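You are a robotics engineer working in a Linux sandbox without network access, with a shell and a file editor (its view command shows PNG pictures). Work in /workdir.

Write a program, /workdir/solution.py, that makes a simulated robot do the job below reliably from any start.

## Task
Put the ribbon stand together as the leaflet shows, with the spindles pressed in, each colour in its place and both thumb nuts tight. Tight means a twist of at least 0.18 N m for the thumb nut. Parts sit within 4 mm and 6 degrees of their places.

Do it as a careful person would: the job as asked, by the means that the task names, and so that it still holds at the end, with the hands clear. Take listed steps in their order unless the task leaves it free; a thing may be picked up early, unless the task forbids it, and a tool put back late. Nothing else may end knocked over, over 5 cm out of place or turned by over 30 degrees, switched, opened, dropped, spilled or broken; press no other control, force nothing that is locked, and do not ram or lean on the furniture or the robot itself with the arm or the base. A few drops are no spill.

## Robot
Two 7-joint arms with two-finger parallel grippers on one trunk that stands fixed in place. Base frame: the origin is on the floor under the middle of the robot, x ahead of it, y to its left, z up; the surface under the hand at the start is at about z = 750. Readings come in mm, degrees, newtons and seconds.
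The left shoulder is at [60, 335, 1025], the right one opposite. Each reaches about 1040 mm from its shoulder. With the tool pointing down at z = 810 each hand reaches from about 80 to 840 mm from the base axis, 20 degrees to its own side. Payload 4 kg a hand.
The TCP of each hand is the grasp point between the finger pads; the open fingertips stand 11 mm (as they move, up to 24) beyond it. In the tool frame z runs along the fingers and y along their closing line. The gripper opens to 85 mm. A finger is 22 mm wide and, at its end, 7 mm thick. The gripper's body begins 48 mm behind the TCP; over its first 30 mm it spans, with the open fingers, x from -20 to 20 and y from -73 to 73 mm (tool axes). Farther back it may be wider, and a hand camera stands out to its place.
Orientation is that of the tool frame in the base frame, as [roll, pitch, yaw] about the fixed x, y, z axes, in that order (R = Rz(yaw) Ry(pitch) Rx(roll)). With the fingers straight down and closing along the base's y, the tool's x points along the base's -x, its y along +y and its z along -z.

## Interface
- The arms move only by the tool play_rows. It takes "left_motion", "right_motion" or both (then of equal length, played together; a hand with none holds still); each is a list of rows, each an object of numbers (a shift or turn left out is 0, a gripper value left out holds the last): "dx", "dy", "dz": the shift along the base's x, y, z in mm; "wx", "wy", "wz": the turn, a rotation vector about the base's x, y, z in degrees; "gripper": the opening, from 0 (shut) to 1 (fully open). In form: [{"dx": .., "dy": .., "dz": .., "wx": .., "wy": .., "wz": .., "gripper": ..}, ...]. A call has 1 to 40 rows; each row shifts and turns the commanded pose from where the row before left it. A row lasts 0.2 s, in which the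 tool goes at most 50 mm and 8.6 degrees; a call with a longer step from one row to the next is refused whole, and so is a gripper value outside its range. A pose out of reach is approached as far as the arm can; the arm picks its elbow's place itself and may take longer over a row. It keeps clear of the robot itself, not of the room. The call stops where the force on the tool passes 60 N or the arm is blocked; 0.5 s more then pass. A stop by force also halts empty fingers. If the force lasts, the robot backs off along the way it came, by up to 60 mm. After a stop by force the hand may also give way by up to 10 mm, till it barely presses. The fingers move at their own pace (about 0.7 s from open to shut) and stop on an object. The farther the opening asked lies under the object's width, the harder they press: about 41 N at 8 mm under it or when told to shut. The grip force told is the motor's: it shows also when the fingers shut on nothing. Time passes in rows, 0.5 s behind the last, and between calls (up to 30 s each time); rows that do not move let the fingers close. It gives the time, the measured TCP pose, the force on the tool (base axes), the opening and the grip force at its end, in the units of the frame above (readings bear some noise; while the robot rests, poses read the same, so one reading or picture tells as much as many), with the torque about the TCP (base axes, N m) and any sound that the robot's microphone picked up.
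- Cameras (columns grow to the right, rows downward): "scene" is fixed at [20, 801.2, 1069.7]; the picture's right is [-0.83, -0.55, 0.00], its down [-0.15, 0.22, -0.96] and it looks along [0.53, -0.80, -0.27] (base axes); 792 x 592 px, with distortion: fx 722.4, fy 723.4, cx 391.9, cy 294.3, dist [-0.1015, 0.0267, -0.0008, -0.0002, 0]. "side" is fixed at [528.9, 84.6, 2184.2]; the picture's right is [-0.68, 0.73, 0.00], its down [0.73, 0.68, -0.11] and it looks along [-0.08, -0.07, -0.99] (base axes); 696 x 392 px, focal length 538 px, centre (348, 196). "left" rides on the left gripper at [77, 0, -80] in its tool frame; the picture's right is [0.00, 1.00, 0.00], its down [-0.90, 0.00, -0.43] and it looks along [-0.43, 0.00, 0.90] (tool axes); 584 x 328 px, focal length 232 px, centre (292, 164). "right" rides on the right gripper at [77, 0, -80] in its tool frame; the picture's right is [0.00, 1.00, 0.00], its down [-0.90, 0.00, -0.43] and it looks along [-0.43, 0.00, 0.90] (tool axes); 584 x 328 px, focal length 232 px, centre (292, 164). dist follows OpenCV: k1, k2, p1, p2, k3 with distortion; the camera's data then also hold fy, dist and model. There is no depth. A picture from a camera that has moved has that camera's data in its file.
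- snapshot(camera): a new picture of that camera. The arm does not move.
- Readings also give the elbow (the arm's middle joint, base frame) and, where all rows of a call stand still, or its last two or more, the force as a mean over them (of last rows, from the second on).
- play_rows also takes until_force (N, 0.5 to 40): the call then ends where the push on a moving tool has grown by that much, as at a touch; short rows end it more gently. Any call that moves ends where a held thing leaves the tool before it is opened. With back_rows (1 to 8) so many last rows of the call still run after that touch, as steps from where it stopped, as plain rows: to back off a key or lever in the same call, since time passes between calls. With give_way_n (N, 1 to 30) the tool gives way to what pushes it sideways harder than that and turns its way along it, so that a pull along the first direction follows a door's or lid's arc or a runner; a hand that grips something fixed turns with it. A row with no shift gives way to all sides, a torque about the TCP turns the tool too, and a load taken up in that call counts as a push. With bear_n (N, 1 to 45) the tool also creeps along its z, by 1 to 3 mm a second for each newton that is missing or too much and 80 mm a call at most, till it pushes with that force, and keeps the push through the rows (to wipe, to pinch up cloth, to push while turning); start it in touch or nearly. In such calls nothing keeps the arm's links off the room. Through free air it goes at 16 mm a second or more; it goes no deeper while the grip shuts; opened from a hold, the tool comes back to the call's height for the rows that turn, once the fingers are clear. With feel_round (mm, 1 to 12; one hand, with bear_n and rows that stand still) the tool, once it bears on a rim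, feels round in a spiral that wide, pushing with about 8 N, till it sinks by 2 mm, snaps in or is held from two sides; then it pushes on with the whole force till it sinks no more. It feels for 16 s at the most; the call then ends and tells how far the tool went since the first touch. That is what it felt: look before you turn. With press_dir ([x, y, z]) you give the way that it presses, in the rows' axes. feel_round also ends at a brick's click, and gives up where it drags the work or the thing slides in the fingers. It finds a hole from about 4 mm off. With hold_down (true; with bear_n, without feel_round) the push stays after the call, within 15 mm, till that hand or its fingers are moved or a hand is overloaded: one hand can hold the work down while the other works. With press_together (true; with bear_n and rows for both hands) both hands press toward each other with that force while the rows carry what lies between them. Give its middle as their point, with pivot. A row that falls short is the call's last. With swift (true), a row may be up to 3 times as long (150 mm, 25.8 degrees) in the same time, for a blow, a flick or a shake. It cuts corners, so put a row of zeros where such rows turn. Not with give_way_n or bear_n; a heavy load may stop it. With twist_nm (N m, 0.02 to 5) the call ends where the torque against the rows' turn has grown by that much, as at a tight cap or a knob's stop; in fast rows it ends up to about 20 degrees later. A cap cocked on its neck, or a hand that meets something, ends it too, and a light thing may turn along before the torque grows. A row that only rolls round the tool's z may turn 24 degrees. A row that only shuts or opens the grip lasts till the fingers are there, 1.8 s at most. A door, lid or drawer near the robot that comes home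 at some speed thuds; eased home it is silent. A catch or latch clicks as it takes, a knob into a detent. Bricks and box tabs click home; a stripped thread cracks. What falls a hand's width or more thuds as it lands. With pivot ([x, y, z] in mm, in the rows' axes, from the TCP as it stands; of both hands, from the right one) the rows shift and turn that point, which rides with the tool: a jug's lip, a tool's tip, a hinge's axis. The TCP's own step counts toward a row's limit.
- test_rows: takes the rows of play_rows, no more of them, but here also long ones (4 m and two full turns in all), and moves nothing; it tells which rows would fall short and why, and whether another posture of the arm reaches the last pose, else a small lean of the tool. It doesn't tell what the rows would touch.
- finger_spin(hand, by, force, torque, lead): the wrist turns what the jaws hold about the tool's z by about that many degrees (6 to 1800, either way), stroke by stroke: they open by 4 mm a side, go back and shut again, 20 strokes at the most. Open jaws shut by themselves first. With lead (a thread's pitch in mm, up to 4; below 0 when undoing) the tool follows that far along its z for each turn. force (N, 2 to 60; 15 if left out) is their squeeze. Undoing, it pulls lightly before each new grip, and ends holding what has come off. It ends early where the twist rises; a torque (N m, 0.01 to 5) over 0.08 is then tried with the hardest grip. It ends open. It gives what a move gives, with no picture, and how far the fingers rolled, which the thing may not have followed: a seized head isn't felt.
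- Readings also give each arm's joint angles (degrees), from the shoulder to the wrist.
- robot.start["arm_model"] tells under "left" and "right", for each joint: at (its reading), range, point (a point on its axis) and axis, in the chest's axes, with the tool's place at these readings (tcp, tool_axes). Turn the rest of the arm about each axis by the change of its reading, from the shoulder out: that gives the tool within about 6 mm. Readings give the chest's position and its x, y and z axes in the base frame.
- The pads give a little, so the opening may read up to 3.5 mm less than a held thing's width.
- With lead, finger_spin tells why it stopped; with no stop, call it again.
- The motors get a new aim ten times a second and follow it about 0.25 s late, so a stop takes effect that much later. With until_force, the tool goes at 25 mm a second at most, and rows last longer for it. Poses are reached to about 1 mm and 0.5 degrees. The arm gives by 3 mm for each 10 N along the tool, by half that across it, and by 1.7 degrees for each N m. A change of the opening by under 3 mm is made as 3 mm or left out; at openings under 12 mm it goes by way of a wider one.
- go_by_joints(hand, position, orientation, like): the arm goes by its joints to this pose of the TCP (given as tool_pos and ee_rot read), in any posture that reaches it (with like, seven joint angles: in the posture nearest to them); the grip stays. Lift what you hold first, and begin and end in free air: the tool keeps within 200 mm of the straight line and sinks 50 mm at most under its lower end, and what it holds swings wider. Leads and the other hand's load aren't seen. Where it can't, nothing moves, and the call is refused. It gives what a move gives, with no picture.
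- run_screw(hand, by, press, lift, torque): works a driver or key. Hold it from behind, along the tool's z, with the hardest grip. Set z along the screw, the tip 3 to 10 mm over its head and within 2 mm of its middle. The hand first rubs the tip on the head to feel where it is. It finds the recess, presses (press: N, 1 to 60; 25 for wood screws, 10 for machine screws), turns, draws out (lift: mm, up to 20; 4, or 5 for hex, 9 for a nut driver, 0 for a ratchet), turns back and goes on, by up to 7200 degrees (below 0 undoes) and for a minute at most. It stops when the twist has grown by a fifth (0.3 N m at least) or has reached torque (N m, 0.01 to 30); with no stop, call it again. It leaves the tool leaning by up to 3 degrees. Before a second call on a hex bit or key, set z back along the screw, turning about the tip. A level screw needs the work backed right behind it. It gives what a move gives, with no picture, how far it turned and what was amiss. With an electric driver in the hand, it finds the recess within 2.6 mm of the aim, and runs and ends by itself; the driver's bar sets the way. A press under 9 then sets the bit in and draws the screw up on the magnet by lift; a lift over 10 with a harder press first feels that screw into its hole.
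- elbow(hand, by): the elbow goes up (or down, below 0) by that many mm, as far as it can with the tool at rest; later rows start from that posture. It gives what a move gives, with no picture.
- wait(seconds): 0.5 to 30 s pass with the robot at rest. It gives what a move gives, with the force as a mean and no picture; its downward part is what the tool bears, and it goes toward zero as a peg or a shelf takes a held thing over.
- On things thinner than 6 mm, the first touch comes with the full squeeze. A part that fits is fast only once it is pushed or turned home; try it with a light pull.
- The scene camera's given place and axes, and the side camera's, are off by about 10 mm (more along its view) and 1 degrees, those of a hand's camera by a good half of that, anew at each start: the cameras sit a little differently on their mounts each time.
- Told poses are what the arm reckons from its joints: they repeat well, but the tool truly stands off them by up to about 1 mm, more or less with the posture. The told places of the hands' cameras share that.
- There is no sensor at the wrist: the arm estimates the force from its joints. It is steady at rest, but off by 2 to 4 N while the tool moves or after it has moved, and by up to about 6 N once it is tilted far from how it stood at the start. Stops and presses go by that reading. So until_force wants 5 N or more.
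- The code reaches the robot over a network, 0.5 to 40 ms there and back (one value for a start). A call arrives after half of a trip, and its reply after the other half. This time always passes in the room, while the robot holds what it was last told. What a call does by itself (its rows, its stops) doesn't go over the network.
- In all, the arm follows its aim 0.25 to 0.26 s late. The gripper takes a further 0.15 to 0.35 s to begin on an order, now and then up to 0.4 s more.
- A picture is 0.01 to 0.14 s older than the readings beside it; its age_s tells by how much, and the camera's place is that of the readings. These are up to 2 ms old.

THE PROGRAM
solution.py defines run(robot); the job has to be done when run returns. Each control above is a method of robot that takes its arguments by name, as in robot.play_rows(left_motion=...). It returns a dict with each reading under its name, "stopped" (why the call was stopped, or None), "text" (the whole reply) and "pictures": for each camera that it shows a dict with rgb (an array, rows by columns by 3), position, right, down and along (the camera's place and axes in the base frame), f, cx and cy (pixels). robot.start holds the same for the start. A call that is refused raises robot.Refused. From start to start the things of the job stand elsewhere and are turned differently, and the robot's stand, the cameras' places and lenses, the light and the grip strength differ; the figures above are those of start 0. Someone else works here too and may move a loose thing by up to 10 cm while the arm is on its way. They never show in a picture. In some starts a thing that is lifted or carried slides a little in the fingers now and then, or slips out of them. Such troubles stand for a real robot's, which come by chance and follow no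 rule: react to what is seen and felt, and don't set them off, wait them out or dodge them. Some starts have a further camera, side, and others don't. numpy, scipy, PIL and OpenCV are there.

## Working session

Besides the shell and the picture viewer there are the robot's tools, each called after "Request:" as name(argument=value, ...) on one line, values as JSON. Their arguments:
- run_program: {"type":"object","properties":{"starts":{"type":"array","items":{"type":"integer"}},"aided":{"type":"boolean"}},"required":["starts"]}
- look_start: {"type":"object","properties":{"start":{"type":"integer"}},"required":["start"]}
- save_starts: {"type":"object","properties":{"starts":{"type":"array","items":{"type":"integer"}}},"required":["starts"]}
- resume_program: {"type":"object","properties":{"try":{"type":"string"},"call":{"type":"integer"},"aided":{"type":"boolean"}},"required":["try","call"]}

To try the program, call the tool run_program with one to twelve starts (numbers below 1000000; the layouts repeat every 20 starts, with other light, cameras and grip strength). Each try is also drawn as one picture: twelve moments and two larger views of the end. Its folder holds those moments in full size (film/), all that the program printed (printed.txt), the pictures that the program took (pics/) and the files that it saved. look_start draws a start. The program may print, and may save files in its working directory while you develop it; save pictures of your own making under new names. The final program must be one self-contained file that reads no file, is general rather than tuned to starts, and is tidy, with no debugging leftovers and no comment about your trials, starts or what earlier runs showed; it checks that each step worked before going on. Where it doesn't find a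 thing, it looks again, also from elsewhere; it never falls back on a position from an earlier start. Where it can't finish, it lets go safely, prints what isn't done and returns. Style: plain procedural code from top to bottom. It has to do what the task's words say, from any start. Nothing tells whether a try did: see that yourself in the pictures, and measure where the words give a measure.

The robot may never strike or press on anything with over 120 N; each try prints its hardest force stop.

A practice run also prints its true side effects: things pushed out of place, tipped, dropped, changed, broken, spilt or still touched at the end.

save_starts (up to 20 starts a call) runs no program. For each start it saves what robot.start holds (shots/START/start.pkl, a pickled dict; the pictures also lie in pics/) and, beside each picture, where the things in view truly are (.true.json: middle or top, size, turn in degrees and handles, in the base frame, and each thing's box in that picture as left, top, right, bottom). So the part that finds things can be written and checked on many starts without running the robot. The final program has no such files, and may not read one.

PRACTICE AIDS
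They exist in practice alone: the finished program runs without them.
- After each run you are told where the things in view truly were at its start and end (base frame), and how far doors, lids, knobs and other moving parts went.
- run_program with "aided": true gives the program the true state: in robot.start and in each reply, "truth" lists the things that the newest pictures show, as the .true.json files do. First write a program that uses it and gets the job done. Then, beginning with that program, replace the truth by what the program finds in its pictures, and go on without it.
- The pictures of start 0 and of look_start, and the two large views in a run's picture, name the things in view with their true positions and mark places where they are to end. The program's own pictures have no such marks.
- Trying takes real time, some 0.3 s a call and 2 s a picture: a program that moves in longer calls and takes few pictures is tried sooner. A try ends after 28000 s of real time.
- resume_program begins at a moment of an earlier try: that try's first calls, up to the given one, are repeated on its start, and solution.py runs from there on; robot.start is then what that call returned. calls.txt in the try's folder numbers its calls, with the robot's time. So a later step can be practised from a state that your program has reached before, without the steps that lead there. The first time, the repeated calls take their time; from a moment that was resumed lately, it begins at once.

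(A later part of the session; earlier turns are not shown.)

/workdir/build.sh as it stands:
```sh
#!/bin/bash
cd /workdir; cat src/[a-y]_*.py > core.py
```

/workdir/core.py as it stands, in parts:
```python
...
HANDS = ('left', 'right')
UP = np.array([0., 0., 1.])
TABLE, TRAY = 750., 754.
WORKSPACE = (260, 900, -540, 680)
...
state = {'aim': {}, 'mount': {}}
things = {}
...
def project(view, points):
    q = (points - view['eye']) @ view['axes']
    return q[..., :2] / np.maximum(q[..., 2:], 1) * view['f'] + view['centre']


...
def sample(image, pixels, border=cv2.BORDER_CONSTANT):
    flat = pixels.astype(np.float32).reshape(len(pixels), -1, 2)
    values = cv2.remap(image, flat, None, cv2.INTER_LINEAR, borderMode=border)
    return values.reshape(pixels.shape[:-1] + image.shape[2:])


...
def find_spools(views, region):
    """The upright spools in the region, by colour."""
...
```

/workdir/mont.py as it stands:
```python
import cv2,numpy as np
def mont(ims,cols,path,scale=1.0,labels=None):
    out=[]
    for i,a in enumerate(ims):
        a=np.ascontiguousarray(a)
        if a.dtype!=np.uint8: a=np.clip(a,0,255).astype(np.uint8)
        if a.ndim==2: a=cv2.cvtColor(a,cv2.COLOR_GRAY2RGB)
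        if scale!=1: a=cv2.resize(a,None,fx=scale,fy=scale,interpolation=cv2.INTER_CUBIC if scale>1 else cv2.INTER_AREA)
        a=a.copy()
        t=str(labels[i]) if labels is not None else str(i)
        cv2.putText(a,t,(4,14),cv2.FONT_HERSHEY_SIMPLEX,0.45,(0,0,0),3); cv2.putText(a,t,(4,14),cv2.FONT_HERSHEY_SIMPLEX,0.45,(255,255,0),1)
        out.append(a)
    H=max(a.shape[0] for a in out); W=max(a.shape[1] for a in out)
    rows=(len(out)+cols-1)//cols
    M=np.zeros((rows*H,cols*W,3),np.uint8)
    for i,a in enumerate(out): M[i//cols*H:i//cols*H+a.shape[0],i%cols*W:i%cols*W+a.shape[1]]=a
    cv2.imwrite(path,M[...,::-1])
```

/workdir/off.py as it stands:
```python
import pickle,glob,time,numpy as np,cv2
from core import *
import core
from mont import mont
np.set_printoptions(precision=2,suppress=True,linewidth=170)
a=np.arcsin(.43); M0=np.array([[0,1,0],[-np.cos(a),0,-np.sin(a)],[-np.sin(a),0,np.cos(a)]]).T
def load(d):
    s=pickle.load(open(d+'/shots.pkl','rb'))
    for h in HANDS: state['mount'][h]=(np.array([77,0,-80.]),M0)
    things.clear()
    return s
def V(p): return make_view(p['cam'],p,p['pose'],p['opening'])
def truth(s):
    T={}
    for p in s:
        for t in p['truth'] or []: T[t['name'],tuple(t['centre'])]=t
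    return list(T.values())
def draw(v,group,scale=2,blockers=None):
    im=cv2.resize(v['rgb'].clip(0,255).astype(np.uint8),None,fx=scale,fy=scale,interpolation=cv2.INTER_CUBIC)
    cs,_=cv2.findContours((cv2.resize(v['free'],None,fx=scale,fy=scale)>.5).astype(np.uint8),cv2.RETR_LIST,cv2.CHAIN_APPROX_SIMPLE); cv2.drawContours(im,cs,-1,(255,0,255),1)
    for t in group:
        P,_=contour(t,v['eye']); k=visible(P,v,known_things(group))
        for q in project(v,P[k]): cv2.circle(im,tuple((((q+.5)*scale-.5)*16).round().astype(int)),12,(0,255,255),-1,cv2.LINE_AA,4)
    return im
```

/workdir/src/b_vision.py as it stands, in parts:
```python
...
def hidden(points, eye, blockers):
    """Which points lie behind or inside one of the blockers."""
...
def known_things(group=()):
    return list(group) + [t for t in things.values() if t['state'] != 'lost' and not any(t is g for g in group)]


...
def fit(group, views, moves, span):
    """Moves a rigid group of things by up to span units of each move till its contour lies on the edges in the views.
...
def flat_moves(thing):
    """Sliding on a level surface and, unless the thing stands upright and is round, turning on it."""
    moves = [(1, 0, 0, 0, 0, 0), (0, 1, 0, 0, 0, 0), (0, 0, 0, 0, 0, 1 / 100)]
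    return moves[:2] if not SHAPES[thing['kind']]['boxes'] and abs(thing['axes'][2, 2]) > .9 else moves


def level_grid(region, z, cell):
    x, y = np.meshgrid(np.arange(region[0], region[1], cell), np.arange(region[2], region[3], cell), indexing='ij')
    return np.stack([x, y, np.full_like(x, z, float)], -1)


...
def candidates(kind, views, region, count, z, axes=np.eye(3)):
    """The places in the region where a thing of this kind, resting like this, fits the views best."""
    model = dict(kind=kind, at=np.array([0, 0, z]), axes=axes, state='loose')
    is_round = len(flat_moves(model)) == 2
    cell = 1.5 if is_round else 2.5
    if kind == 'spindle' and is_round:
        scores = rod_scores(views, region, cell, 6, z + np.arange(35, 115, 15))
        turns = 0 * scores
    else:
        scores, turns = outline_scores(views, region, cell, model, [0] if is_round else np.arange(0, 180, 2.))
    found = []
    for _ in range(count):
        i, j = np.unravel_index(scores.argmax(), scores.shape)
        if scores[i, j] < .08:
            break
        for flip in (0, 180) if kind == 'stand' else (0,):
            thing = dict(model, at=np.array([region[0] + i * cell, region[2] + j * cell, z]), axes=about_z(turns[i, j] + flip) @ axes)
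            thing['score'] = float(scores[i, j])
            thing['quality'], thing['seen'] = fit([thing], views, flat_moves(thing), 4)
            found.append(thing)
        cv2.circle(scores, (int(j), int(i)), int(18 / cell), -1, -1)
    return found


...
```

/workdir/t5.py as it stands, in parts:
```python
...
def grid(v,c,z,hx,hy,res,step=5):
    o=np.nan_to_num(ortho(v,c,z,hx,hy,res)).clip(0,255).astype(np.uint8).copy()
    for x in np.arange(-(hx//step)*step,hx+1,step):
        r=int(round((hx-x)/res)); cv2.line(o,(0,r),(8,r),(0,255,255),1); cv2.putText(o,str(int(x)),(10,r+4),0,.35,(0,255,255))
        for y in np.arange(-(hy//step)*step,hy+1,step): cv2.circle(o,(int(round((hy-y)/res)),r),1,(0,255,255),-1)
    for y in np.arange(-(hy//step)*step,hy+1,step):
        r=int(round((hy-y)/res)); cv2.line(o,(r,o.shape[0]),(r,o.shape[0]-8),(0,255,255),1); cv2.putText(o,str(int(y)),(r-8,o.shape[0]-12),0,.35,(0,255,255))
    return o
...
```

View /workdir/v/m.png

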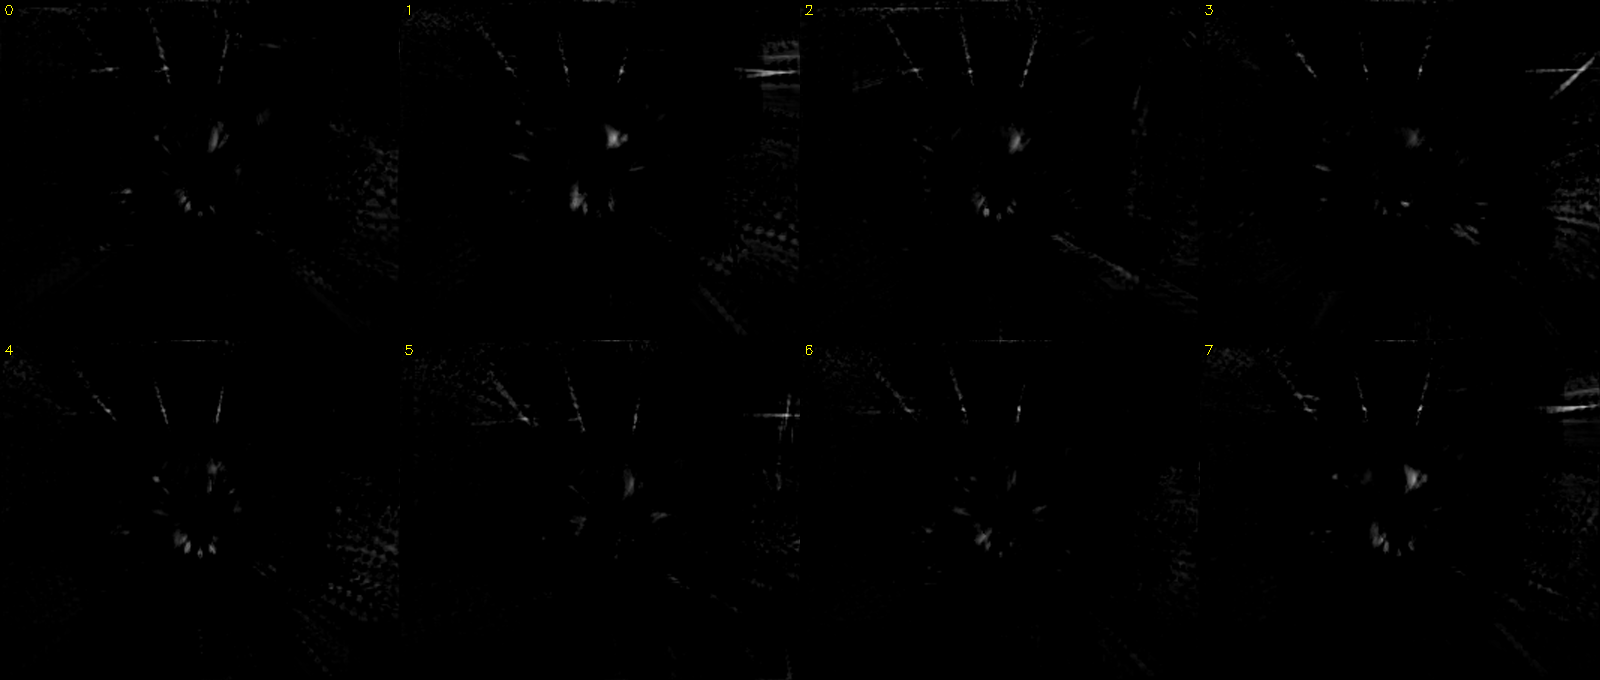

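```bash
cd /workdir && python3 - <<'E'
import re
s=open('src/b_vision.py').read()
s=s.replace("""    found = []
    for _ in range(count):
        i, j""","""    grid = level_grid(region, z + 2, cell).reshape(-1, 3)
    taken = hidden(grid, grid.mean(0) + 50000 * UP, known_things()).reshape(scores.shape)
    scores[cv2.dilate(taken.astype(np.uint8), np.ones((7, 7))) > 0] = -1
    found = []
    for _ in range(count):
        i, j""")
open('src/b_vision.py','w').write(s)
E
./build.sh; cat > t13.py <<'E'
from off import *
cal=pickle.load(open('v/cal.pkl','rb'))
ims=[]
for d in sorted(glob.glob('runs/011_*'))[:8]:
    s=load(d); T=truth(s); state['mount'].update(cal[d])
    vs={h:[V(p) for p in s if p['cam']==h and p['tag'] in('survey','cal')] for h in HANDS}
    allv=vs['left']+vs['right']
    things['stand']=max(candidates('stand',allv,WORKSPACE,1,TABLE),key=lambda t:t['quality'])
    for h,kind,name,reg in (('left','spindle','spindle',(260,900,100,680)),('right','guide','guide',(260,900,-540,0))):
        sp=find_spools(vs[h],reg); things.update(sp)
        c0=np.median([t['at'] for t in sp.values()],0)
        region=(c0[0]-120,c0[0]+220,c0[1]-200,c0[1]+200)
        c=candidates(kind,vs[h],region,8,TRAY); out=[]
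        for t in c:
            near=min([u for u in T if name in u['name']],key=lambda u:np.hypot(*(np.array(u['centre'][:2])-t['at'][:2])))
            e=t['at'][:2]-near['centre'][:2]
            out.append(f"{e[0]:.0f},{e[1]:.0f} s{t['score']:.2f} q{t['quality']:.2f}")
        print(d[-2:],kind,' | '.join(out))
    g=dict(kind='guide',at=np.r_[near['centre'][:2],TRAY],axes=np.eye(3),state='loose')
    print('   true', fit([g],vs['right'],flat_moves(g),2), g['at'][:2]-near['centre'][:2])
    if len(ims)<6: ims+= [draw(v,[g],3)[:600,400:1500] for v in vs['right'][1:3]]
mont(ims,2,'v/m.png',.8)
E
python3 t13.py
```

```text
21 spindle 2,-1 s0.32 q0.52 | 3,-0 s0.27 q0.49 | 1,-1 s0.17 q0.49 | -121,-16 s0.17 q0.21 | 21,-5 s0.16 q0.36 | -74,8 s0.16 q0.16 | 25,5 s0.15 q0.28 | 72,-23 s0.14 q0.24
21 guide -1,-1 s0.56 q0.66 | -5,14 s0.51 q0.31 | 39,-91 s0.50 q0.38 | -199,14 s0.49 q0.36 | -3,-22 s0.49 q0.32 | -199,-4 s0.49 q0.37 | 40,-66 s0.48 q0.36 | 39,-117 s0.47 q0.41
   true (0.6637262750806922, 879) [-1.2  -0.75]
23 spindle -2,1 s0.39 q0.55 | -3,-146 s0.33 q0.44 | -68,7 s0.32 q0.24 | -2,1 s0.23 q0.56 | -122,-10 s0.21 q0.25 | 66,21 s0.20 q0.32 | -1,1 s0.20 q0.57 | -167,-159 s0.14 q0.19
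23 guide -8,-0 s0.58 q0.40 | -7,18 s0.53 q0.32 | -6,-15 s0.52 q0.34 | -81,137 s0.50 q0.31 | 21,-26 s0.50 q0.37 | 45,-65 s0.48 q0.43 | -197,6 s0.47 q0.33 | -196,22 s0.47 q0.33
   true (0.7178557221178222, 902) [ 0.68 -0.79]
24 spindle -1,1 s0.38 q0.54 | -0,1 s0.31 q0.58 | -0,1 s0.30 q0.53 | -74,12 s0.22 q0.19 | 16,-4 s0.22 q0.38 | 62,24 s0.19 q0.36 | 63,-2 s0.17 q0.38 | 64,-21 s0.16 q0.39
24 guide 30,-84 s0.54 q0.39 | 32,-67 s0.51 q0.39 | 26,-51 s0.51 q0.34 | -2,-0 s0.51 q0.64 | 32,-105 s0.50 q0.38 | 33,-124 s0.49 q0.39 | 26,-30 s0.48 q0.36 | -9,24 s0.47 q0.29
   true (0.6371787981045417, 928) [-1.58 -0.38]
26 spindle -2,-2 s0.33 q0.55 | -1,-3 s0.26 q0.62 | -1,-3 s0.25 q0.55 | -1,-143 s0.25 q0.35 | 14,8 s0.23 q0.43 | -18,-144 s0.22 q0.29 | -138,-169 s0.19 q0.28 | -150,-147 s0.17 q0.26
26 guide -8,-0 s0.59 q0.43 | -8,14 s0.55 q0.38 | -8,-26 s0.54 q0.36 | 33,-93 s0.53 q0.41 | 29,-61 s0.53 q0.36 | 32,-76 s0.52 q0.39 | 42,-112 s0.52 q0.46 | 18,-21 s0.51 q0.31
   true (0.7075591198012401, 936) [-0.08  0.29]
31 spindle -0,1 s0.32 q0.60 | -1,0 s0.26 q0.56 | -0,0 s0.25 q0.58 | -77,8 s0.16 q0.20 | 71,20 s0.15 q0.31 | -175,-113 s0.14 q0.31 | -140,-174 s0.14 q0.21 | 21,7 s0.13 q0.30
31 guide -8,1 s0.59 q0.39 | -8,-20 s0.54 q0.29 | -8,14 s0.54 q0.34 | 28,-56 s0.53 q0.33 | 25,-80 s0.52 q0.35 | 21,-38 s0.52 q0.34 | 8,-5 s0.52 q0.36 | 42,-96 s0.51 q0.39
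   true (0.6848316513479017, 916) [-0.08  0.41]
32 spindle -1,1 s0.36 q0.60 | -0,2 s0.24 q0.57 | 3,-139 s0.24 q0.25 | -6,-0 s0.20 q0.38 | 12,6 s0.19 q0.39 | 81,21 s0.16 q0.28 | -120,-165 s0.15 q0.24 | 24,23 s0.14 q0.37
32 guide -7,6 s0.60 q0.31 | -6,17 s0.56 q0.28 | -7,-15 s0.56 q0.27 | 36,-90 s0.55 q0.35 | -197,-1 s0.52 q0.34 | 45,-111 s0.52 q0.36 | 37,-69 s0.52 q0.32 | 22,-51 s0.51 q0.39
   true (0.666585372236398, 921) [ 0.14 -0.88]
33 spindle -0,0 s0.40 q0.60 | -0,-0 s0.33 q0.58 | -0,-0 s0.24 q0.58 | 71,18 s0.16 q0.32 | 16,12 s0.13 q0.35 | 33,26 s0.13 q0.33 | 18,6 s0.13 q0.35 | -120,-23 s0.11 q0.26
33 guide -4,1 s0.57 q0.34 | 28,-90 s0.56 q0.35 | 28,-75 s0.54 q0.36 | -7,17 s0.53 q0.30 | -7,-24 s0.52 q0.29 | 21,-8 s0.51 q0.39 | 28,-116 s0.51 q0.35 | 21,-48 s0.50 q0.36
   true (0.6624739047942468, 921) [-0.32  1.33]
38 spindle -2,0 s0.42 q0.56 | 1,-149 s0.39 q0.40 | -1,-0 s0.35 q0.58 | -1,-0 s0.26 q0.60 | -68,6 s0.24 q0.26 | 13,11 s0.17 q0.43 | 70,20 s0.14 q0.30 | 19,-5 s0.13 q0.40
38 guide -4,-2 s0.53 q0.37 | -8,-23 s0.51 q0.32 | 37,-97 s0.51 q0.41 | -8,13 s0.51 q0.35 | 38,-114 s0.50 q0.46 | 25,-75 s0.48 q0.36 | 28,-42 s0.48 q0.38 | 17,-22 s0.48 q0.33
   true (0.6843191511148241, 900) [-0.59 -1.65]
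```

View /workdir/v/m.png

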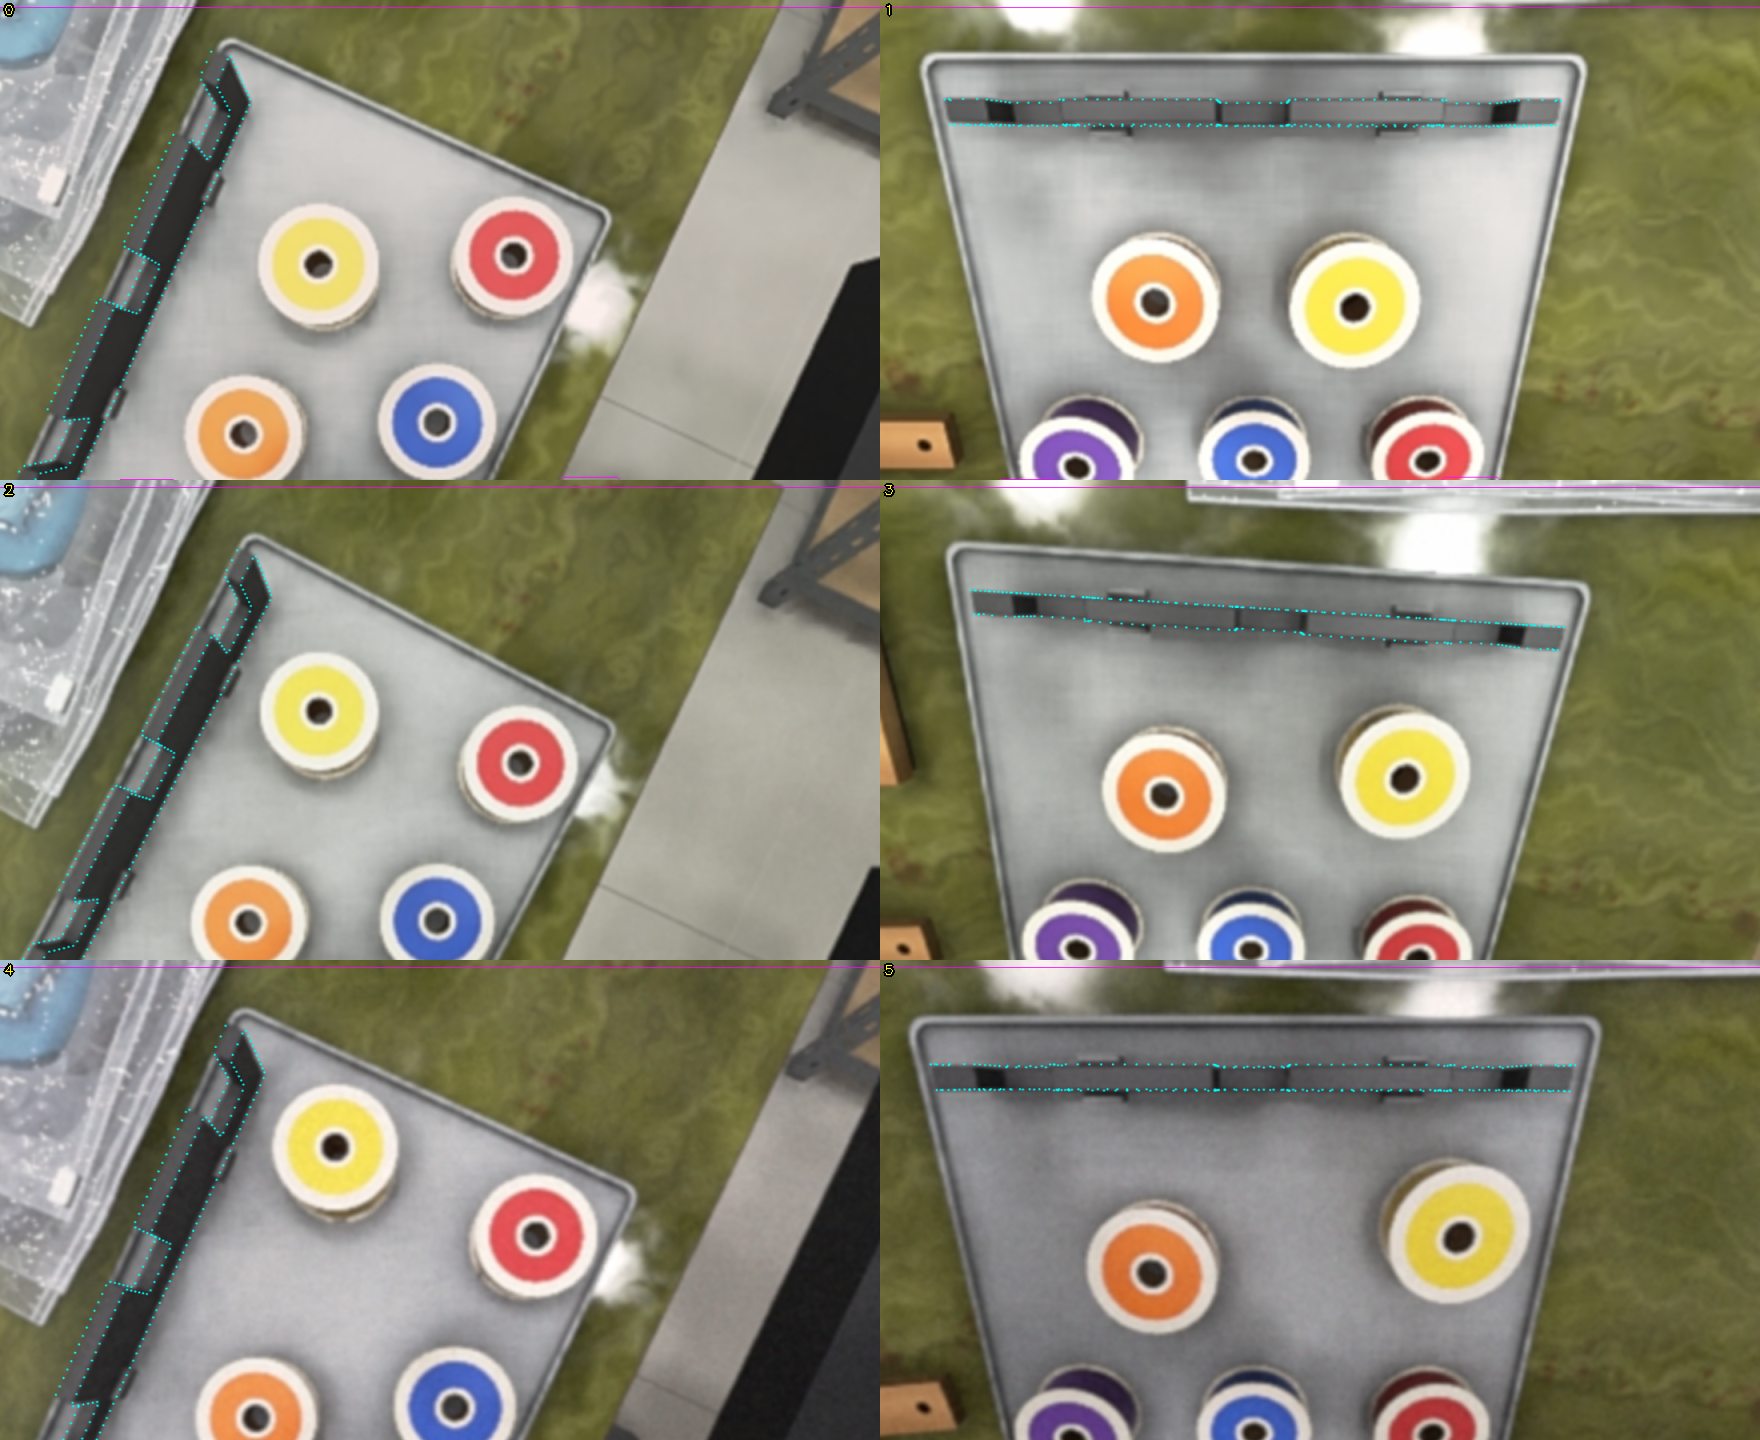

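```bash
cd /workdir && sed -i "s/thing\['quality'\], thing\['seen'\] = fit(\[thing\], views, flat_moves(thing), 4)/thing['quality'], thing['seen'] = fit([thing], views, flat_moves(thing), 10 if kind in ('guide', 'spindle') else 4)/" src/b_vision.py && ./build.sh && time python3 t13.py | cut -c1-170
```

```text
21 spindle 2,-1 s0.32 q0.52 | 3,-1 s0.27 q0.49 | 1,-1 s0.17 q0.49 | -126,-27 s0.17 q0.23 | 21,-5 s0.16 q0.36 | -78,1 s0.16 q0.20 | 25,5 s0.15 q0.28 | 72,-23 s0.14 q0.24
21 guide -1,-1 s0.56 q0.66 | -1,13 s0.51 q0.49 | 46,-95 s0.50 q0.46 | -199,13 s0.49 q0.36 | -1,-21 s0.49 q0.48 | -199,-4 s0.49 q0.37 | 47,-75 s0.48 q0.46 | 39,-107 s0.47 
   true (0.6637262750806922, 879) [-1.2  -0.75]
23 spindle -2,1 s0.39 q0.55 | -3,-147 s0.33 q0.43 | -73,5 s0.32 q0.28 | -2,1 s0.23 q0.56 | -131,-8 s0.21 q0.29 | 68,-22 s0.20 q0.29 | -1,1 s0.20 q0.57 | -167,-159 s0.14 q
23 guide 1,-1 s0.58 q0.72 | 1,13 s0.53 q0.55 | 0,-15 s0.52 q0.55 | -83,143 s0.50 q0.27 | 20,-16 s0.50 q0.33 | 51,-64 s0.48 q0.46 | -186,1 s0.47 q0.29 | -183,30 s0.47 q0.3
   true (0.7178557221178222, 902) [ 0.68 -0.79]
24 spindle -1,1 s0.38 q0.55 | -0,1 s0.31 q0.58 | -0,1 s0.30 q0.53 | -79,5 s0.22 q0.21 | 16,-4 s0.22 q0.38 | 62,24 s0.19 q0.35 | 63,-2 s0.17 q0.38 | 67,25 s0.16 q0.33
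24 guide 30,-83 s0.54 q0.38 | 32,-67 s0.51 q0.38 | 28,-59 s0.51 q0.33 | -2,-0 s0.51 q0.64 | 32,-99 s0.50 q0.39 | 33,-124 s0.49 q0.39 | 26,-30 s0.48 q0.36 | -2,13 s0.47 q0
   true (0.6371787981045417, 928) [-1.58 -0.38]
26 spindle -2,-2 s0.33 q0.55 | -1,-3 s0.26 q0.62 | -1,-3 s0.25 q0.55 | -1,-143 s0.25 q0.36 | 14,8 s0.23 q0.43 | -13,-149 s0.22 q0.40 | -138,-169 s0.19 q0.28 | -151,-149 s
26 guide -0,0 s0.59 q0.71 | -0,14 s0.55 q0.52 | 0,-25 s0.54 q0.47 | 43,-96 s0.53 q0.50 | 28,-54 s0.53 q0.41 | 28,-77 s0.52 q0.42 | 42,-123 s0.52 q0.47 | 26,-13 s0.51 q0.3
   true (0.7075591198012401, 936) [-0.08  0.29]
31 spindle -0,1 s0.32 q0.60 | -1,0 s0.26 q0.57 | -1,1 s0.25 q0.58 | -78,1 s0.16 q0.25 | 71,20 s0.15 q0.31 | -178,-119 s0.14 q0.27 | -141,-178 s0.14 q0.20 | 21,7 s0.13 q0.
31 guide -0,0 s0.59 q0.68 | 0,-26 s0.54 q0.43 | -0,14 s0.54 q0.52 | 21,-58 s0.53 q0.33 | 27,-91 s0.52 q0.32 | 21,-37 s0.52 q0.34 | -0,0 s0.52 q0.68 | 43,-96 s0.51 q0.43
   true (0.6848316513479017, 916) [-0.08  0.41]
32 spindle -1,1 s0.36 q0.60 | -1,2 s0.24 q0.57 | 2,-147 s0.24 q0.43 | -0,1 s0.20 q0.55 | 12,6 s0.19 q0.39 | 73,21 s0.16 q0.28 | -118,-162 s0.15 q0.23 | 12,25 s0.14 q0.38
32 guide 0,-1 s0.60 q0.67 | 0,20 s0.56 q0.45 | 0,-22 s0.56 q0.44 | 48,-89 s0.55 q0.41 | -197,-1 s0.52 q0.34 | 47,-111 s0.52 q0.42 | 29,-61 s0.52 q0.38 | 22,-52 s0.51 q0.3
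   true (0.666585372236398, 921) [ 0.14 -0.88]
33 spindle -0,0 s0.40 q0.60 | -0,-0 s0.33 q0.57 | -0,-0 s0.24 q0.58 | 71,20 s0.16 q0.28 | 16,12 s0.13 q0.35 | 28,22 s0.13 q0.32 | 13,4 s0.13 q0.32 | -127,-19 s0.11 q0.30
33 guide -0,1 s0.57 q0.66 | 27,-81 s0.56 q0.37 | 27,-65 s0.54 q0.35 | -0,27 s0.53 q0.39 | -0,-27 s0.52 q0.36 | 21,-2 s0.51 q0.39 | 27,-112 s0.51 q0.35 | 21,-48 s0.50 q0.3
   true (0.6624739047942468, 921) [-0.32  1.33]
38 spindle -2,0 s0.42 q0.56 | 1,-149 s0.39 q0.40 | -1,-0 s0.35 q0.58 | -1,-0 s0.26 q0.60 | -78,3 s0.24 q0.27 | 13,11 s0.17 q0.43 | 70,20 s0.14 q0.30 | 18,-5 s0.13 q0.40
38 guide -1,-2 s0.53 q0.68 | -1,-28 s0.51 q0.47 | 44,-99 s0.51 q0.51 | -1,7 s0.51 q0.53 | 38,-114 s0.50 q0.45 | 26,-82 s0.48 q0.37 | 20,-41 s0.48 q0.37 | 20,-18 s0.48 q0.
   true (0.6843191511148241, 900) [-0.59 -1.65]
real	0m33.141s
user	0m44.166s
sys	0m0.477s
```

```bash
cd /workdir && cat > t14.py <<'E'
from off import *
cal=pickle.load(open('v/cal.pkl','rb'))
d='runs/011_start21'
s=load(d); state['mount'].update(cal[d])
vs=[V(p) for p in s if p['cam']=='right' and p['tag'] in('cal','guide')]
# cross-sections through the tray's rim at several heights
ims=[]
for z in (750,754,757,760,763):
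    g=level_grid((450,520,-165,-125),z,.25)
    ims+= [sample(v['rgb'],project(v,g)).transpose(1,0,2) for v in vs]
mont(ims,len(vs),'v/m.png',1,labels=[z for z in (750,754,757,760,763) for v in vs])
print([v['eye'].round() for v in vs])
E
python3 t14.py; grep -h -i "spin\|stroke" runs/009*/printed.txt | cut -c1-420 | head -8
```

```text
[array([ 404., -259., 1041.]), array([ 524., -259., 1016.]), array([ 409., -257., 1041.]), array([ 547., -139.,  956.]), array([ 567., -258., 1061.])]
207.4 stroke -45 -150 [532.6, 132.2, 911.5] [-179.8, 0.3, -150.0] F [2.9, 0.5, 3.2] T [0.15, -0.1, 0.03] o 25.2 41.0  
212.7 stroke -150 110 [531.8, 131.1, 910.9] [179.7, 0.0, 110.2] F [0.3, -1.0, -0.1] T [0.19, -0.06, 0.06] o 33.1 0.0  
217.9 stroke 110 -150 [532.4, 132.0, 909.8] [-179.8, 0.2, -149.9] F [0.8, -1.1, 0.6] T [-0.09, 0.25, 0.15] o 25.6 40.5  
223.7 stroke -150 110 [531.9, 131.5, 909.4] [180.0, 0.1, 110.3] F [0.4, -0.3, -1.6] T [0.1, -0.05, 0.14] o 32.8 0.0  
228.8 stroke 110 -150 [532.4, 132.0, 908.7] [-179.8, 0.3, -150.0] F [0.5, 0.4, 2.3] T [-0.04, 0.14, 0.1] o 25.9 40.6  
234.6 stroke -150 110 [532.4, 132.4, 908.1] [179.8, 0.1, 110.1] F [1.7, 0.1, -0.7] T [-0.14, 0.16, 0.11] o 32.8 0.1  
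240.4 stroke 110 -150 [532.2, 132.0, 907.5] [-179.8, 0.4, -149.7] F [-1.6, -1.6, 1.9] T [0.23, -0.21, -0.12] o 25.2 40.5  
245.7 stroke -150 110 [532.3, 132.2, 907.6] [179.7, 0.2, 110.2] F [-0.3, -0.2, -0.9] T [0.12, -0.12, 0.07] o 33.1 0.2  
```

View /workdir/v/m.png

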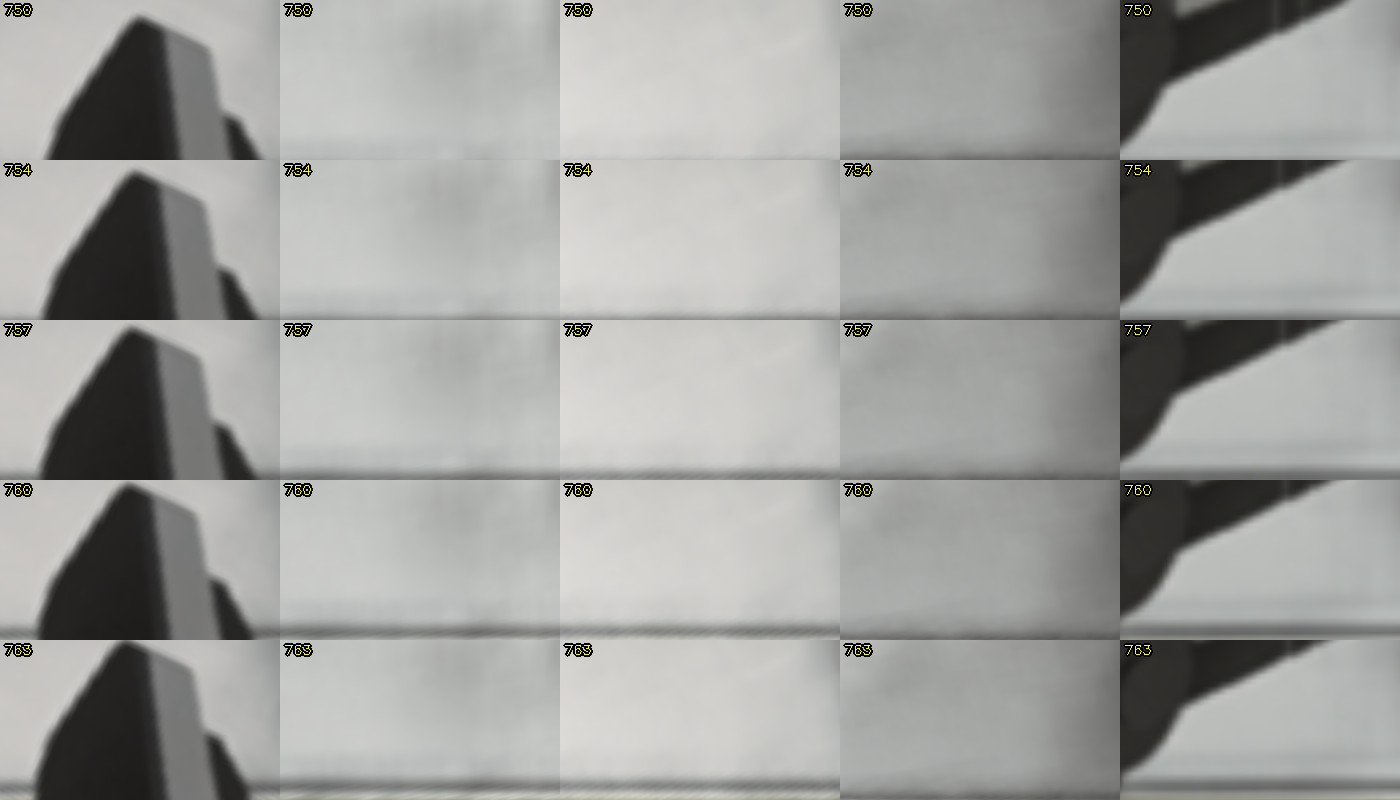

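```bash
cd /workdir && sed -i 's/(450,520,-165,-125),z,.25/(490,520,-135,-105),z,.2/' t14.py && python3 t14.py
```

```text
[array([ 404., -259., 1041.]), array([ 524., -259., 1016.]), array([ 409., -257., 1041.]), array([ 547., -139.,  956.]), array([ 567., -258., 1061.])]
```

View /workdir/v/m.png

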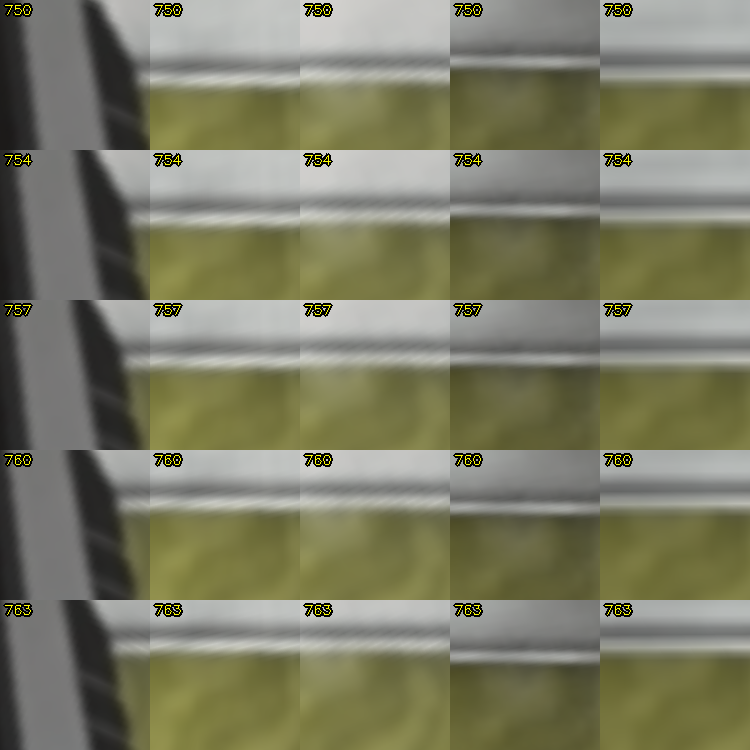

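```bash
cd /workdir && ls runs runs/009* ; cat lib1.py; grep -h -i "spin\|feel\|bear" runs/00[689]*/calls.txt runs/010*/calls.txt | cut -c1-300 | head -20; grep -h -i "twist\|rolled" runs/00[89]*/printed.txt | cut -c1-400 | head
```

```text
runs:
002_start0
003_start0
004_start0
005_start0
006_start0
007_start0
008_start0
009_start0
010_start0
011_start21
011_start23
011_start24
011_start26
011_start31
011_start32
011_start33
011_start38

runs/009_start0:
calls.txt
film
film.png
pics
printed.txt
shots.pkl
solution.py
import numpy as np, cv2, pickle, math
from scipy.spatial.transform import Rotation as Rot
S={'cmd':{},'shots':[]}
def Rz(a): return Rot.from_euler('z',a,degrees=True).as_matrix()
def Ry(a): return Rot.from_euler('y',a,degrees=True).as_matrix()
def ori(yaw,lean=0): return Rz(yaw)@Ry(-lean)@np.diag([1.,-1.,-1.])
def pose(h):
    r=S['r']; return np.array(r[h+'_tool_pos'],float), Rot.from_euler('xyz',r[h+'_ee_rot'],degrees=True).as_matrix()
KNOWN=('clock','left_','right_','chest','left joints','right joints')
def note(r,h,tag):
    S['r']=r
    extra=[l for l in r['text'].split('\n') if not l.startswith(KNOWN)]
    print(f"{r['clock']:.1f} {tag}",r[h+'_tool_pos'],r[h+'_ee_rot'],'F',r[h+'_ft_force'],'T',r[h+'_torque'],'o',r[h+'_opening'],r[h+'_finger_force'],r['stopped'] or '',extra or '')
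    return r
def begin(robot):
    S['robot']=robot; S['r']=robot.start
    for h in ('left','right'): S['cmd'][h]=pose(h)
def move(h,p,R=None,step=45,g=None,tag='move',**k):
    p0,R0=S['cmd'][h]; R=R0 if R is None else R; p=np.array(p,float)
    d=p-p0; w=Rot.from_matrix(R@R0.T).as_rotvec(degrees=True)
    n=max(1,math.ceil(np.linalg.norm(d)/step),math.ceil(np.linalg.norm(w)/8))
    row=dict(zip(['dx','dy','dz','wx','wy','wz'],map(float,list(d/n)+list(w/n))))
    if g is not None: row['gripper']=g/85
    r=note(S['robot'].play_rows(**{h+'_motion':[row]*n},**k),h,tag+' '+str(np.round(p,1).tolist()))
    if 'out of reach' in r['text'] and np.linalg.norm(pose(h)[0]-p)>5: raise Exception('reach')
    S['cmd'][h]=pose(h) if r['stopped'] or np.linalg.norm(pose(h)[0]-p)>15 else (p,R)
    return r
def grip(h,w): return note(S['robot'].play_rows(**{h+'_motion':[{'gripper':w/85}]}),h,f'grip {w}')
def snap(c,tag=''):
    r=S['robot'].snapshot(camera=c); p=dict(r['pictures'][c]); p['cam']=c; p['tag']=tag; p['truth']=r.get('truth'); p['read']={k:v for k,v in S['r'].items() if k not in('pictures','truth','arm_model')}; S['shots'].append(p); return p
def tip(w): return 24-56.9+math.sqrt(57.15**2-(w/2-5.5)**2)
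def truth(name):
    print([(t['centre'],t['tilt'],t['yaw'],t['foot_top_z']) for t in S['shots'][-1]['truth'] if name in t['name']])
def save(): pickle.dump(S['shots'],open('shots.pkl','wb'))
176 227.7 s finger_spin
178 287.2 s finger_spin
180 360.1 s finger_spin
182 396.2 s finger_spin
199 430.5 s finger_spin
227.7 spin [533.2, 131.5, 910.8] [-179.9, 0.2, 135.3] F [-0.5, -0.1, -0.1] T [-0.05, -0.12, 0.04] o 38.3 0.1  ['fingers rolled: 360.0', 'strokes: 3']
['right_finger_force', 'right_joint angles', 'right_elbow', 'chest position', 'chest axes', 'fingers rolled', 'strokes', 'truth', 'pictures']
287.2 spin [533.0, 131.4, 909.7] [179.8, -0.3, 134.6] F [1.6, -0.4, -1.6] T [0.02, 0.15, 0.04] o 38.3 0.0  ['fingers rolled: 720.0', 'strokes: 5']
['right_finger_force', 'right_joint angles', 'right_elbow', 'chest position', 'chest axes', 'fingers rolled', 'strokes', 'truth', 'pictures']
360.1 spin [532.6, 132.2, 907.9] [179.9, 0.4, 134.3] F [-0.1, -0.6, -1.1] T [0.09, 0.04, 0.13] o 38.3 0.0  ['fingers rolled: 900.0', 'strokes: 6']
['right_finger_force', 'right_joint angles', 'right_elbow', 'chest position', 'chest axes', 'fingers rolled', 'strokes', 'truth', 'pictures']
396.2 spin [532.7, 132.2, 907.7] [-179.8, -0.3, -66.1] F [0.6, 0.4, -1.2] T [-0.15, 0.23, 0.0] o 38.3 0.0 the twist at the wrist rose to the torque asked for ['fingers rolled: 193.0', 'strokes: 4', 'stopped: the twist at the wrist rose to the torque asked for']
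['right_finger_force', 'right_joint angles', 'right_elbow', 'chest position', 'chest axes', 'fingers rolled', 'strokes', 'truth', 'pictures']
430.5 spin [534.8, -131.3, 917.1] [179.9, -0.1, -35.3] F [0.2, -0.8, -0.4] T [0.12, -0.05, 0.16] o 0.0 33.3 the grip shut on nothing ['heard: thud', 'fingers rolled: 170.0', 'strokes: 2', 'stopped: the grip shut on nothing']
['right_finger_force', 'right_joint angles', 'right_elbow', 'chest position', 'chest axes', 'heard', 'fingers rolled', 'strokes', 'truth', 'pictures']
```

```bash
cd /workdir && cat tr.py; grep -h "stroke\|held\|rel" runs/010*/printed.txt | cut -c1-150 | tail -32
```

```text
import json,glob,pickle
def things(i):
    out={}
    for f in glob.glob(f'shots/{i}/pics/*.true.json'):
        for t in json.load(open(f))['things']:
            out[(t['name'],tuple(t['centre']))]=t
    return sorted(out.values(),key=lambda t:t['name'])
if __name__=='__main__':
  for i in range(20):
    d=pickle.load(open(f'shots/{i}/start.pkl','rb'))
    print(i,list(d['pictures']),d['left_tool_pos'],d['right_tool_pos'],d['chest position'], d['pictures']['scene']['position'])
    print('   ','; '.join(f"{t['name'].replace(' ribbon spool','').replace('ribbon ','')} {int(t['centre'][0])},{int(t['centre'][1])},{int(t['foot_top_z'][0])} h{int(t['size'][2])} y{int(t['yaw'])}" for t in things(i)))
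337.8 stroke 50 40 [532.3, 131.9, 902.4] [-179.8, 0.1, 40.6] F [0.4, -0.8, -2.0] T [0.01, -0.08, 0.53] o 25.6 40.4  
343.0 stroke 40 60 [532.2, 132.2, 904.0] [-180.0, -0.1, 60.2] F [-1.0, 0.3, -0.1] T [-0.21, -0.09, 0.02] o 33.1 0.1  
345.8 stroke 60 59 [532.3, 132.1, 903.9] [-180.0, -0.2, 59.6] F [2.3, 0.1, -1.4] T [-0.13, -0.09, 0.21] o 25.9 40.7  
346.6 stroke 59 58 [532.2, 131.9, 903.9] [180.0, -0.2, 58.5] F [0.6, -0.6, -2.1] T [-0.14, 0.07, 0.17] o 25.9 40.7  
347.3 stroke 58 57 [532.2, 131.9, 903.9] [180.0, -0.2, 57.8] F [0.7, -0.3, -2.1] T [-0.21, 0.17, 0.14] o 25.9 40.4  
348.0 stroke 57 56 [532.2, 131.8, 903.9] [-179.9, -0.2, 56.6] F [-0.8, -0.8, -1.7] T [-0.11, -0.07, 0.18] o 25.9 41.0  
348.7 stroke 56 55 [532.2, 131.8, 903.9] [-179.9, -0.2, 55.8] F [1.2, -0.2, -3.5] T [-0.18, 0.03, 0.2] o 25.9 41.0  
349.5 stroke 55 54 [532.2, 131.8, 903.8] [-179.9, -0.2, 54.4] F [-1.0, -1.0, -1.7] T [-0.07, -0.37, 0.16] o 25.6 40.6  
350.2 stroke 54 53 [532.2, 131.8, 903.8] [-179.9, -0.2, 53.5] F [-1.6, -0.5, -0.4] T [-0.01, -0.51, 0.21] o 25.6 40.9  
350.9 stroke 53 52 [532.2, 131.9, 903.8] [-179.9, -0.2, 52.5] F [0.3, -0.6, -2.4] T [-0.1, -0.32, 0.17] o 25.6 41.4  
351.6 stroke 52 51 [532.3, 132.0, 903.8] [-179.9, -0.2, 51.4] F [0.2, -0.1, -0.7] T [-0.27, -0.12, 0.19] o 25.6 40.3  
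352.4 stroke 51 50 [532.3, 132.0, 903.8] [-179.9, -0.2, 50.3] F [0.2, 0.7, -1.2] T [-0.22, -0.02, 0.07] o 25.6 40.3  
353.1 stroke 50 49 [532.3, 132.0, 903.8] [-179.9, -0.2, 49.4] F [-0.5, 0.7, -1.4] T [-0.2, -0.19, 0.17] o 25.6 40.9  
353.8 stroke 49 48 [532.4, 132.0, 903.8] [-179.9, -0.2, 48.5] F [0.5, 0.2, -1.5] T [-0.11, 0.01, 0.23] o 25.2 41.1  
354.6 stroke 48 43 [532.5, 132.2, 903.8] [-179.9, -0.2, 43.8] F [3.0, 0.8, -1.8] T [-0.09, 0.17, 0.32] o 25.2 40.9  
355.3 stroke 43 38 [531.9, 131.7, 903.8] [-179.8, 0.1, 38.9] F [1.2, 0.0, -0.8] T [-0.03, 0.06, 0.42] o 25.6 40.4  
356.0 stroke 38 33 [531.8, 131.9, 903.9] [-179.8, 0.1, 33.9] F [1.3, -1.4, -0.8] T [0.21, 0.25, 0.29] o 25.9 40.9  
356.7 stroke 33 28 [532.0, 132.0, 903.9] [-179.8, 0.1, 28.7] F [-1.0, -0.4, -0.5] T [-0.13, -0.21, 0.23] o 25.9 40.3  
357.4 stroke 28 23 [531.8, 132.0, 903.9] [-179.8, 0.2, 23.2] F [0.2, 0.2, 0.5] T [-0.06, 0.0, 0.18] o 25.6 40.7  
358.2 stroke 23 18 [532.1, 132.2, 903.9] [-179.8, 0.1, 18.5] F [0.3, -0.5, -1.7] T [-0.11, 0.07, 0.08] o 25.2 40.4  
358.9 stroke 18 13 [532.0, 132.2, 903.9] [-179.8, 0.2, 13.7] F [0.7, -1.1, 1.1] T [0.06, 0.15, 0.31] o 25.2 41.0  
359.6 stroke 13 8 [532.0, 132.2, 903.8] [-179.9, 0.2, 9.1] F [-0.3, -1.5, -1.7] T [0.05, -0.07, 0.58] o 25.6 40.8  
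360.4 stroke 8 3 [532.1, 132.2, 903.8] [-179.8, 0.1, 3.8] F [1.4, -0.5, -0.9] T [-0.12, 0.08, 0.45] o 25.9 40.4  
361.1 stroke 3 -2 [531.9, 132.3, 903.7] [-179.7, 0.2, -1.3] F [0.4, -2.2, -1.0] T [0.27, -0.2, 0.38] o 25.9 40.5  
361.8 stroke -2 -7 [531.9, 132.3, 903.4] [-179.9, 0.0, -6.6] F [0.1, -0.2, -0.8] T [0.06, -0.05, 0.28] o 25.6 40.5  
362.5 stroke -7 -12 [531.9, 132.1, 903.0] [-179.8, -0.1, -11.9] F [-0.2, -0.7, -0.3] T [0.06, -0.14, 0.16] o 25.2 40.3  
364.0 stroke -12 -17 [532.0, 132.1, 902.8] [180.0, 0.3, -16.2] F [-0.1, -0.5, -2.6] T [0.19, -0.27, 0.27] o 25.2 40.8  
364.7 stroke -17 -22 [532.1, 132.2, 902.6] [179.9, -0.1, -21.1] F [0.8, -1.4, -2.6] T [0.03, -0.09, 0.49] o 25.6 40.6  
365.5 stroke -22 -27 [532.1, 132.1, 902.1] [180.0, 0.0, -26.2] F [-0.4, -1.0, -4.9] T [0.07, -0.11, 0.42] o 25.6 41.2  
366.2 stroke -27 -32 [531.9, 132.2, 902.1] [180.0, 0.1, -31.1] F [0.7, -1.7, -6.4] T [0.33, 0.21, 0.24] o 25.9 41.1  
366.9 stroke -32 -37 [532.1, 132.2, 902.0] [-179.9, 0.2, -36.6] F [-0.1, -0.8, -5.9] T [0.12, -0.03, 0.06] o 25.6 40.9  
367.6 stroke -37 -42 [532.0, 132.4, 902.1] [-179.9, 0.2, -41.6] F [0.8, 0.2, -7.5] T [0.01, 0.14, 0.04] o 25.6 40.9  
```

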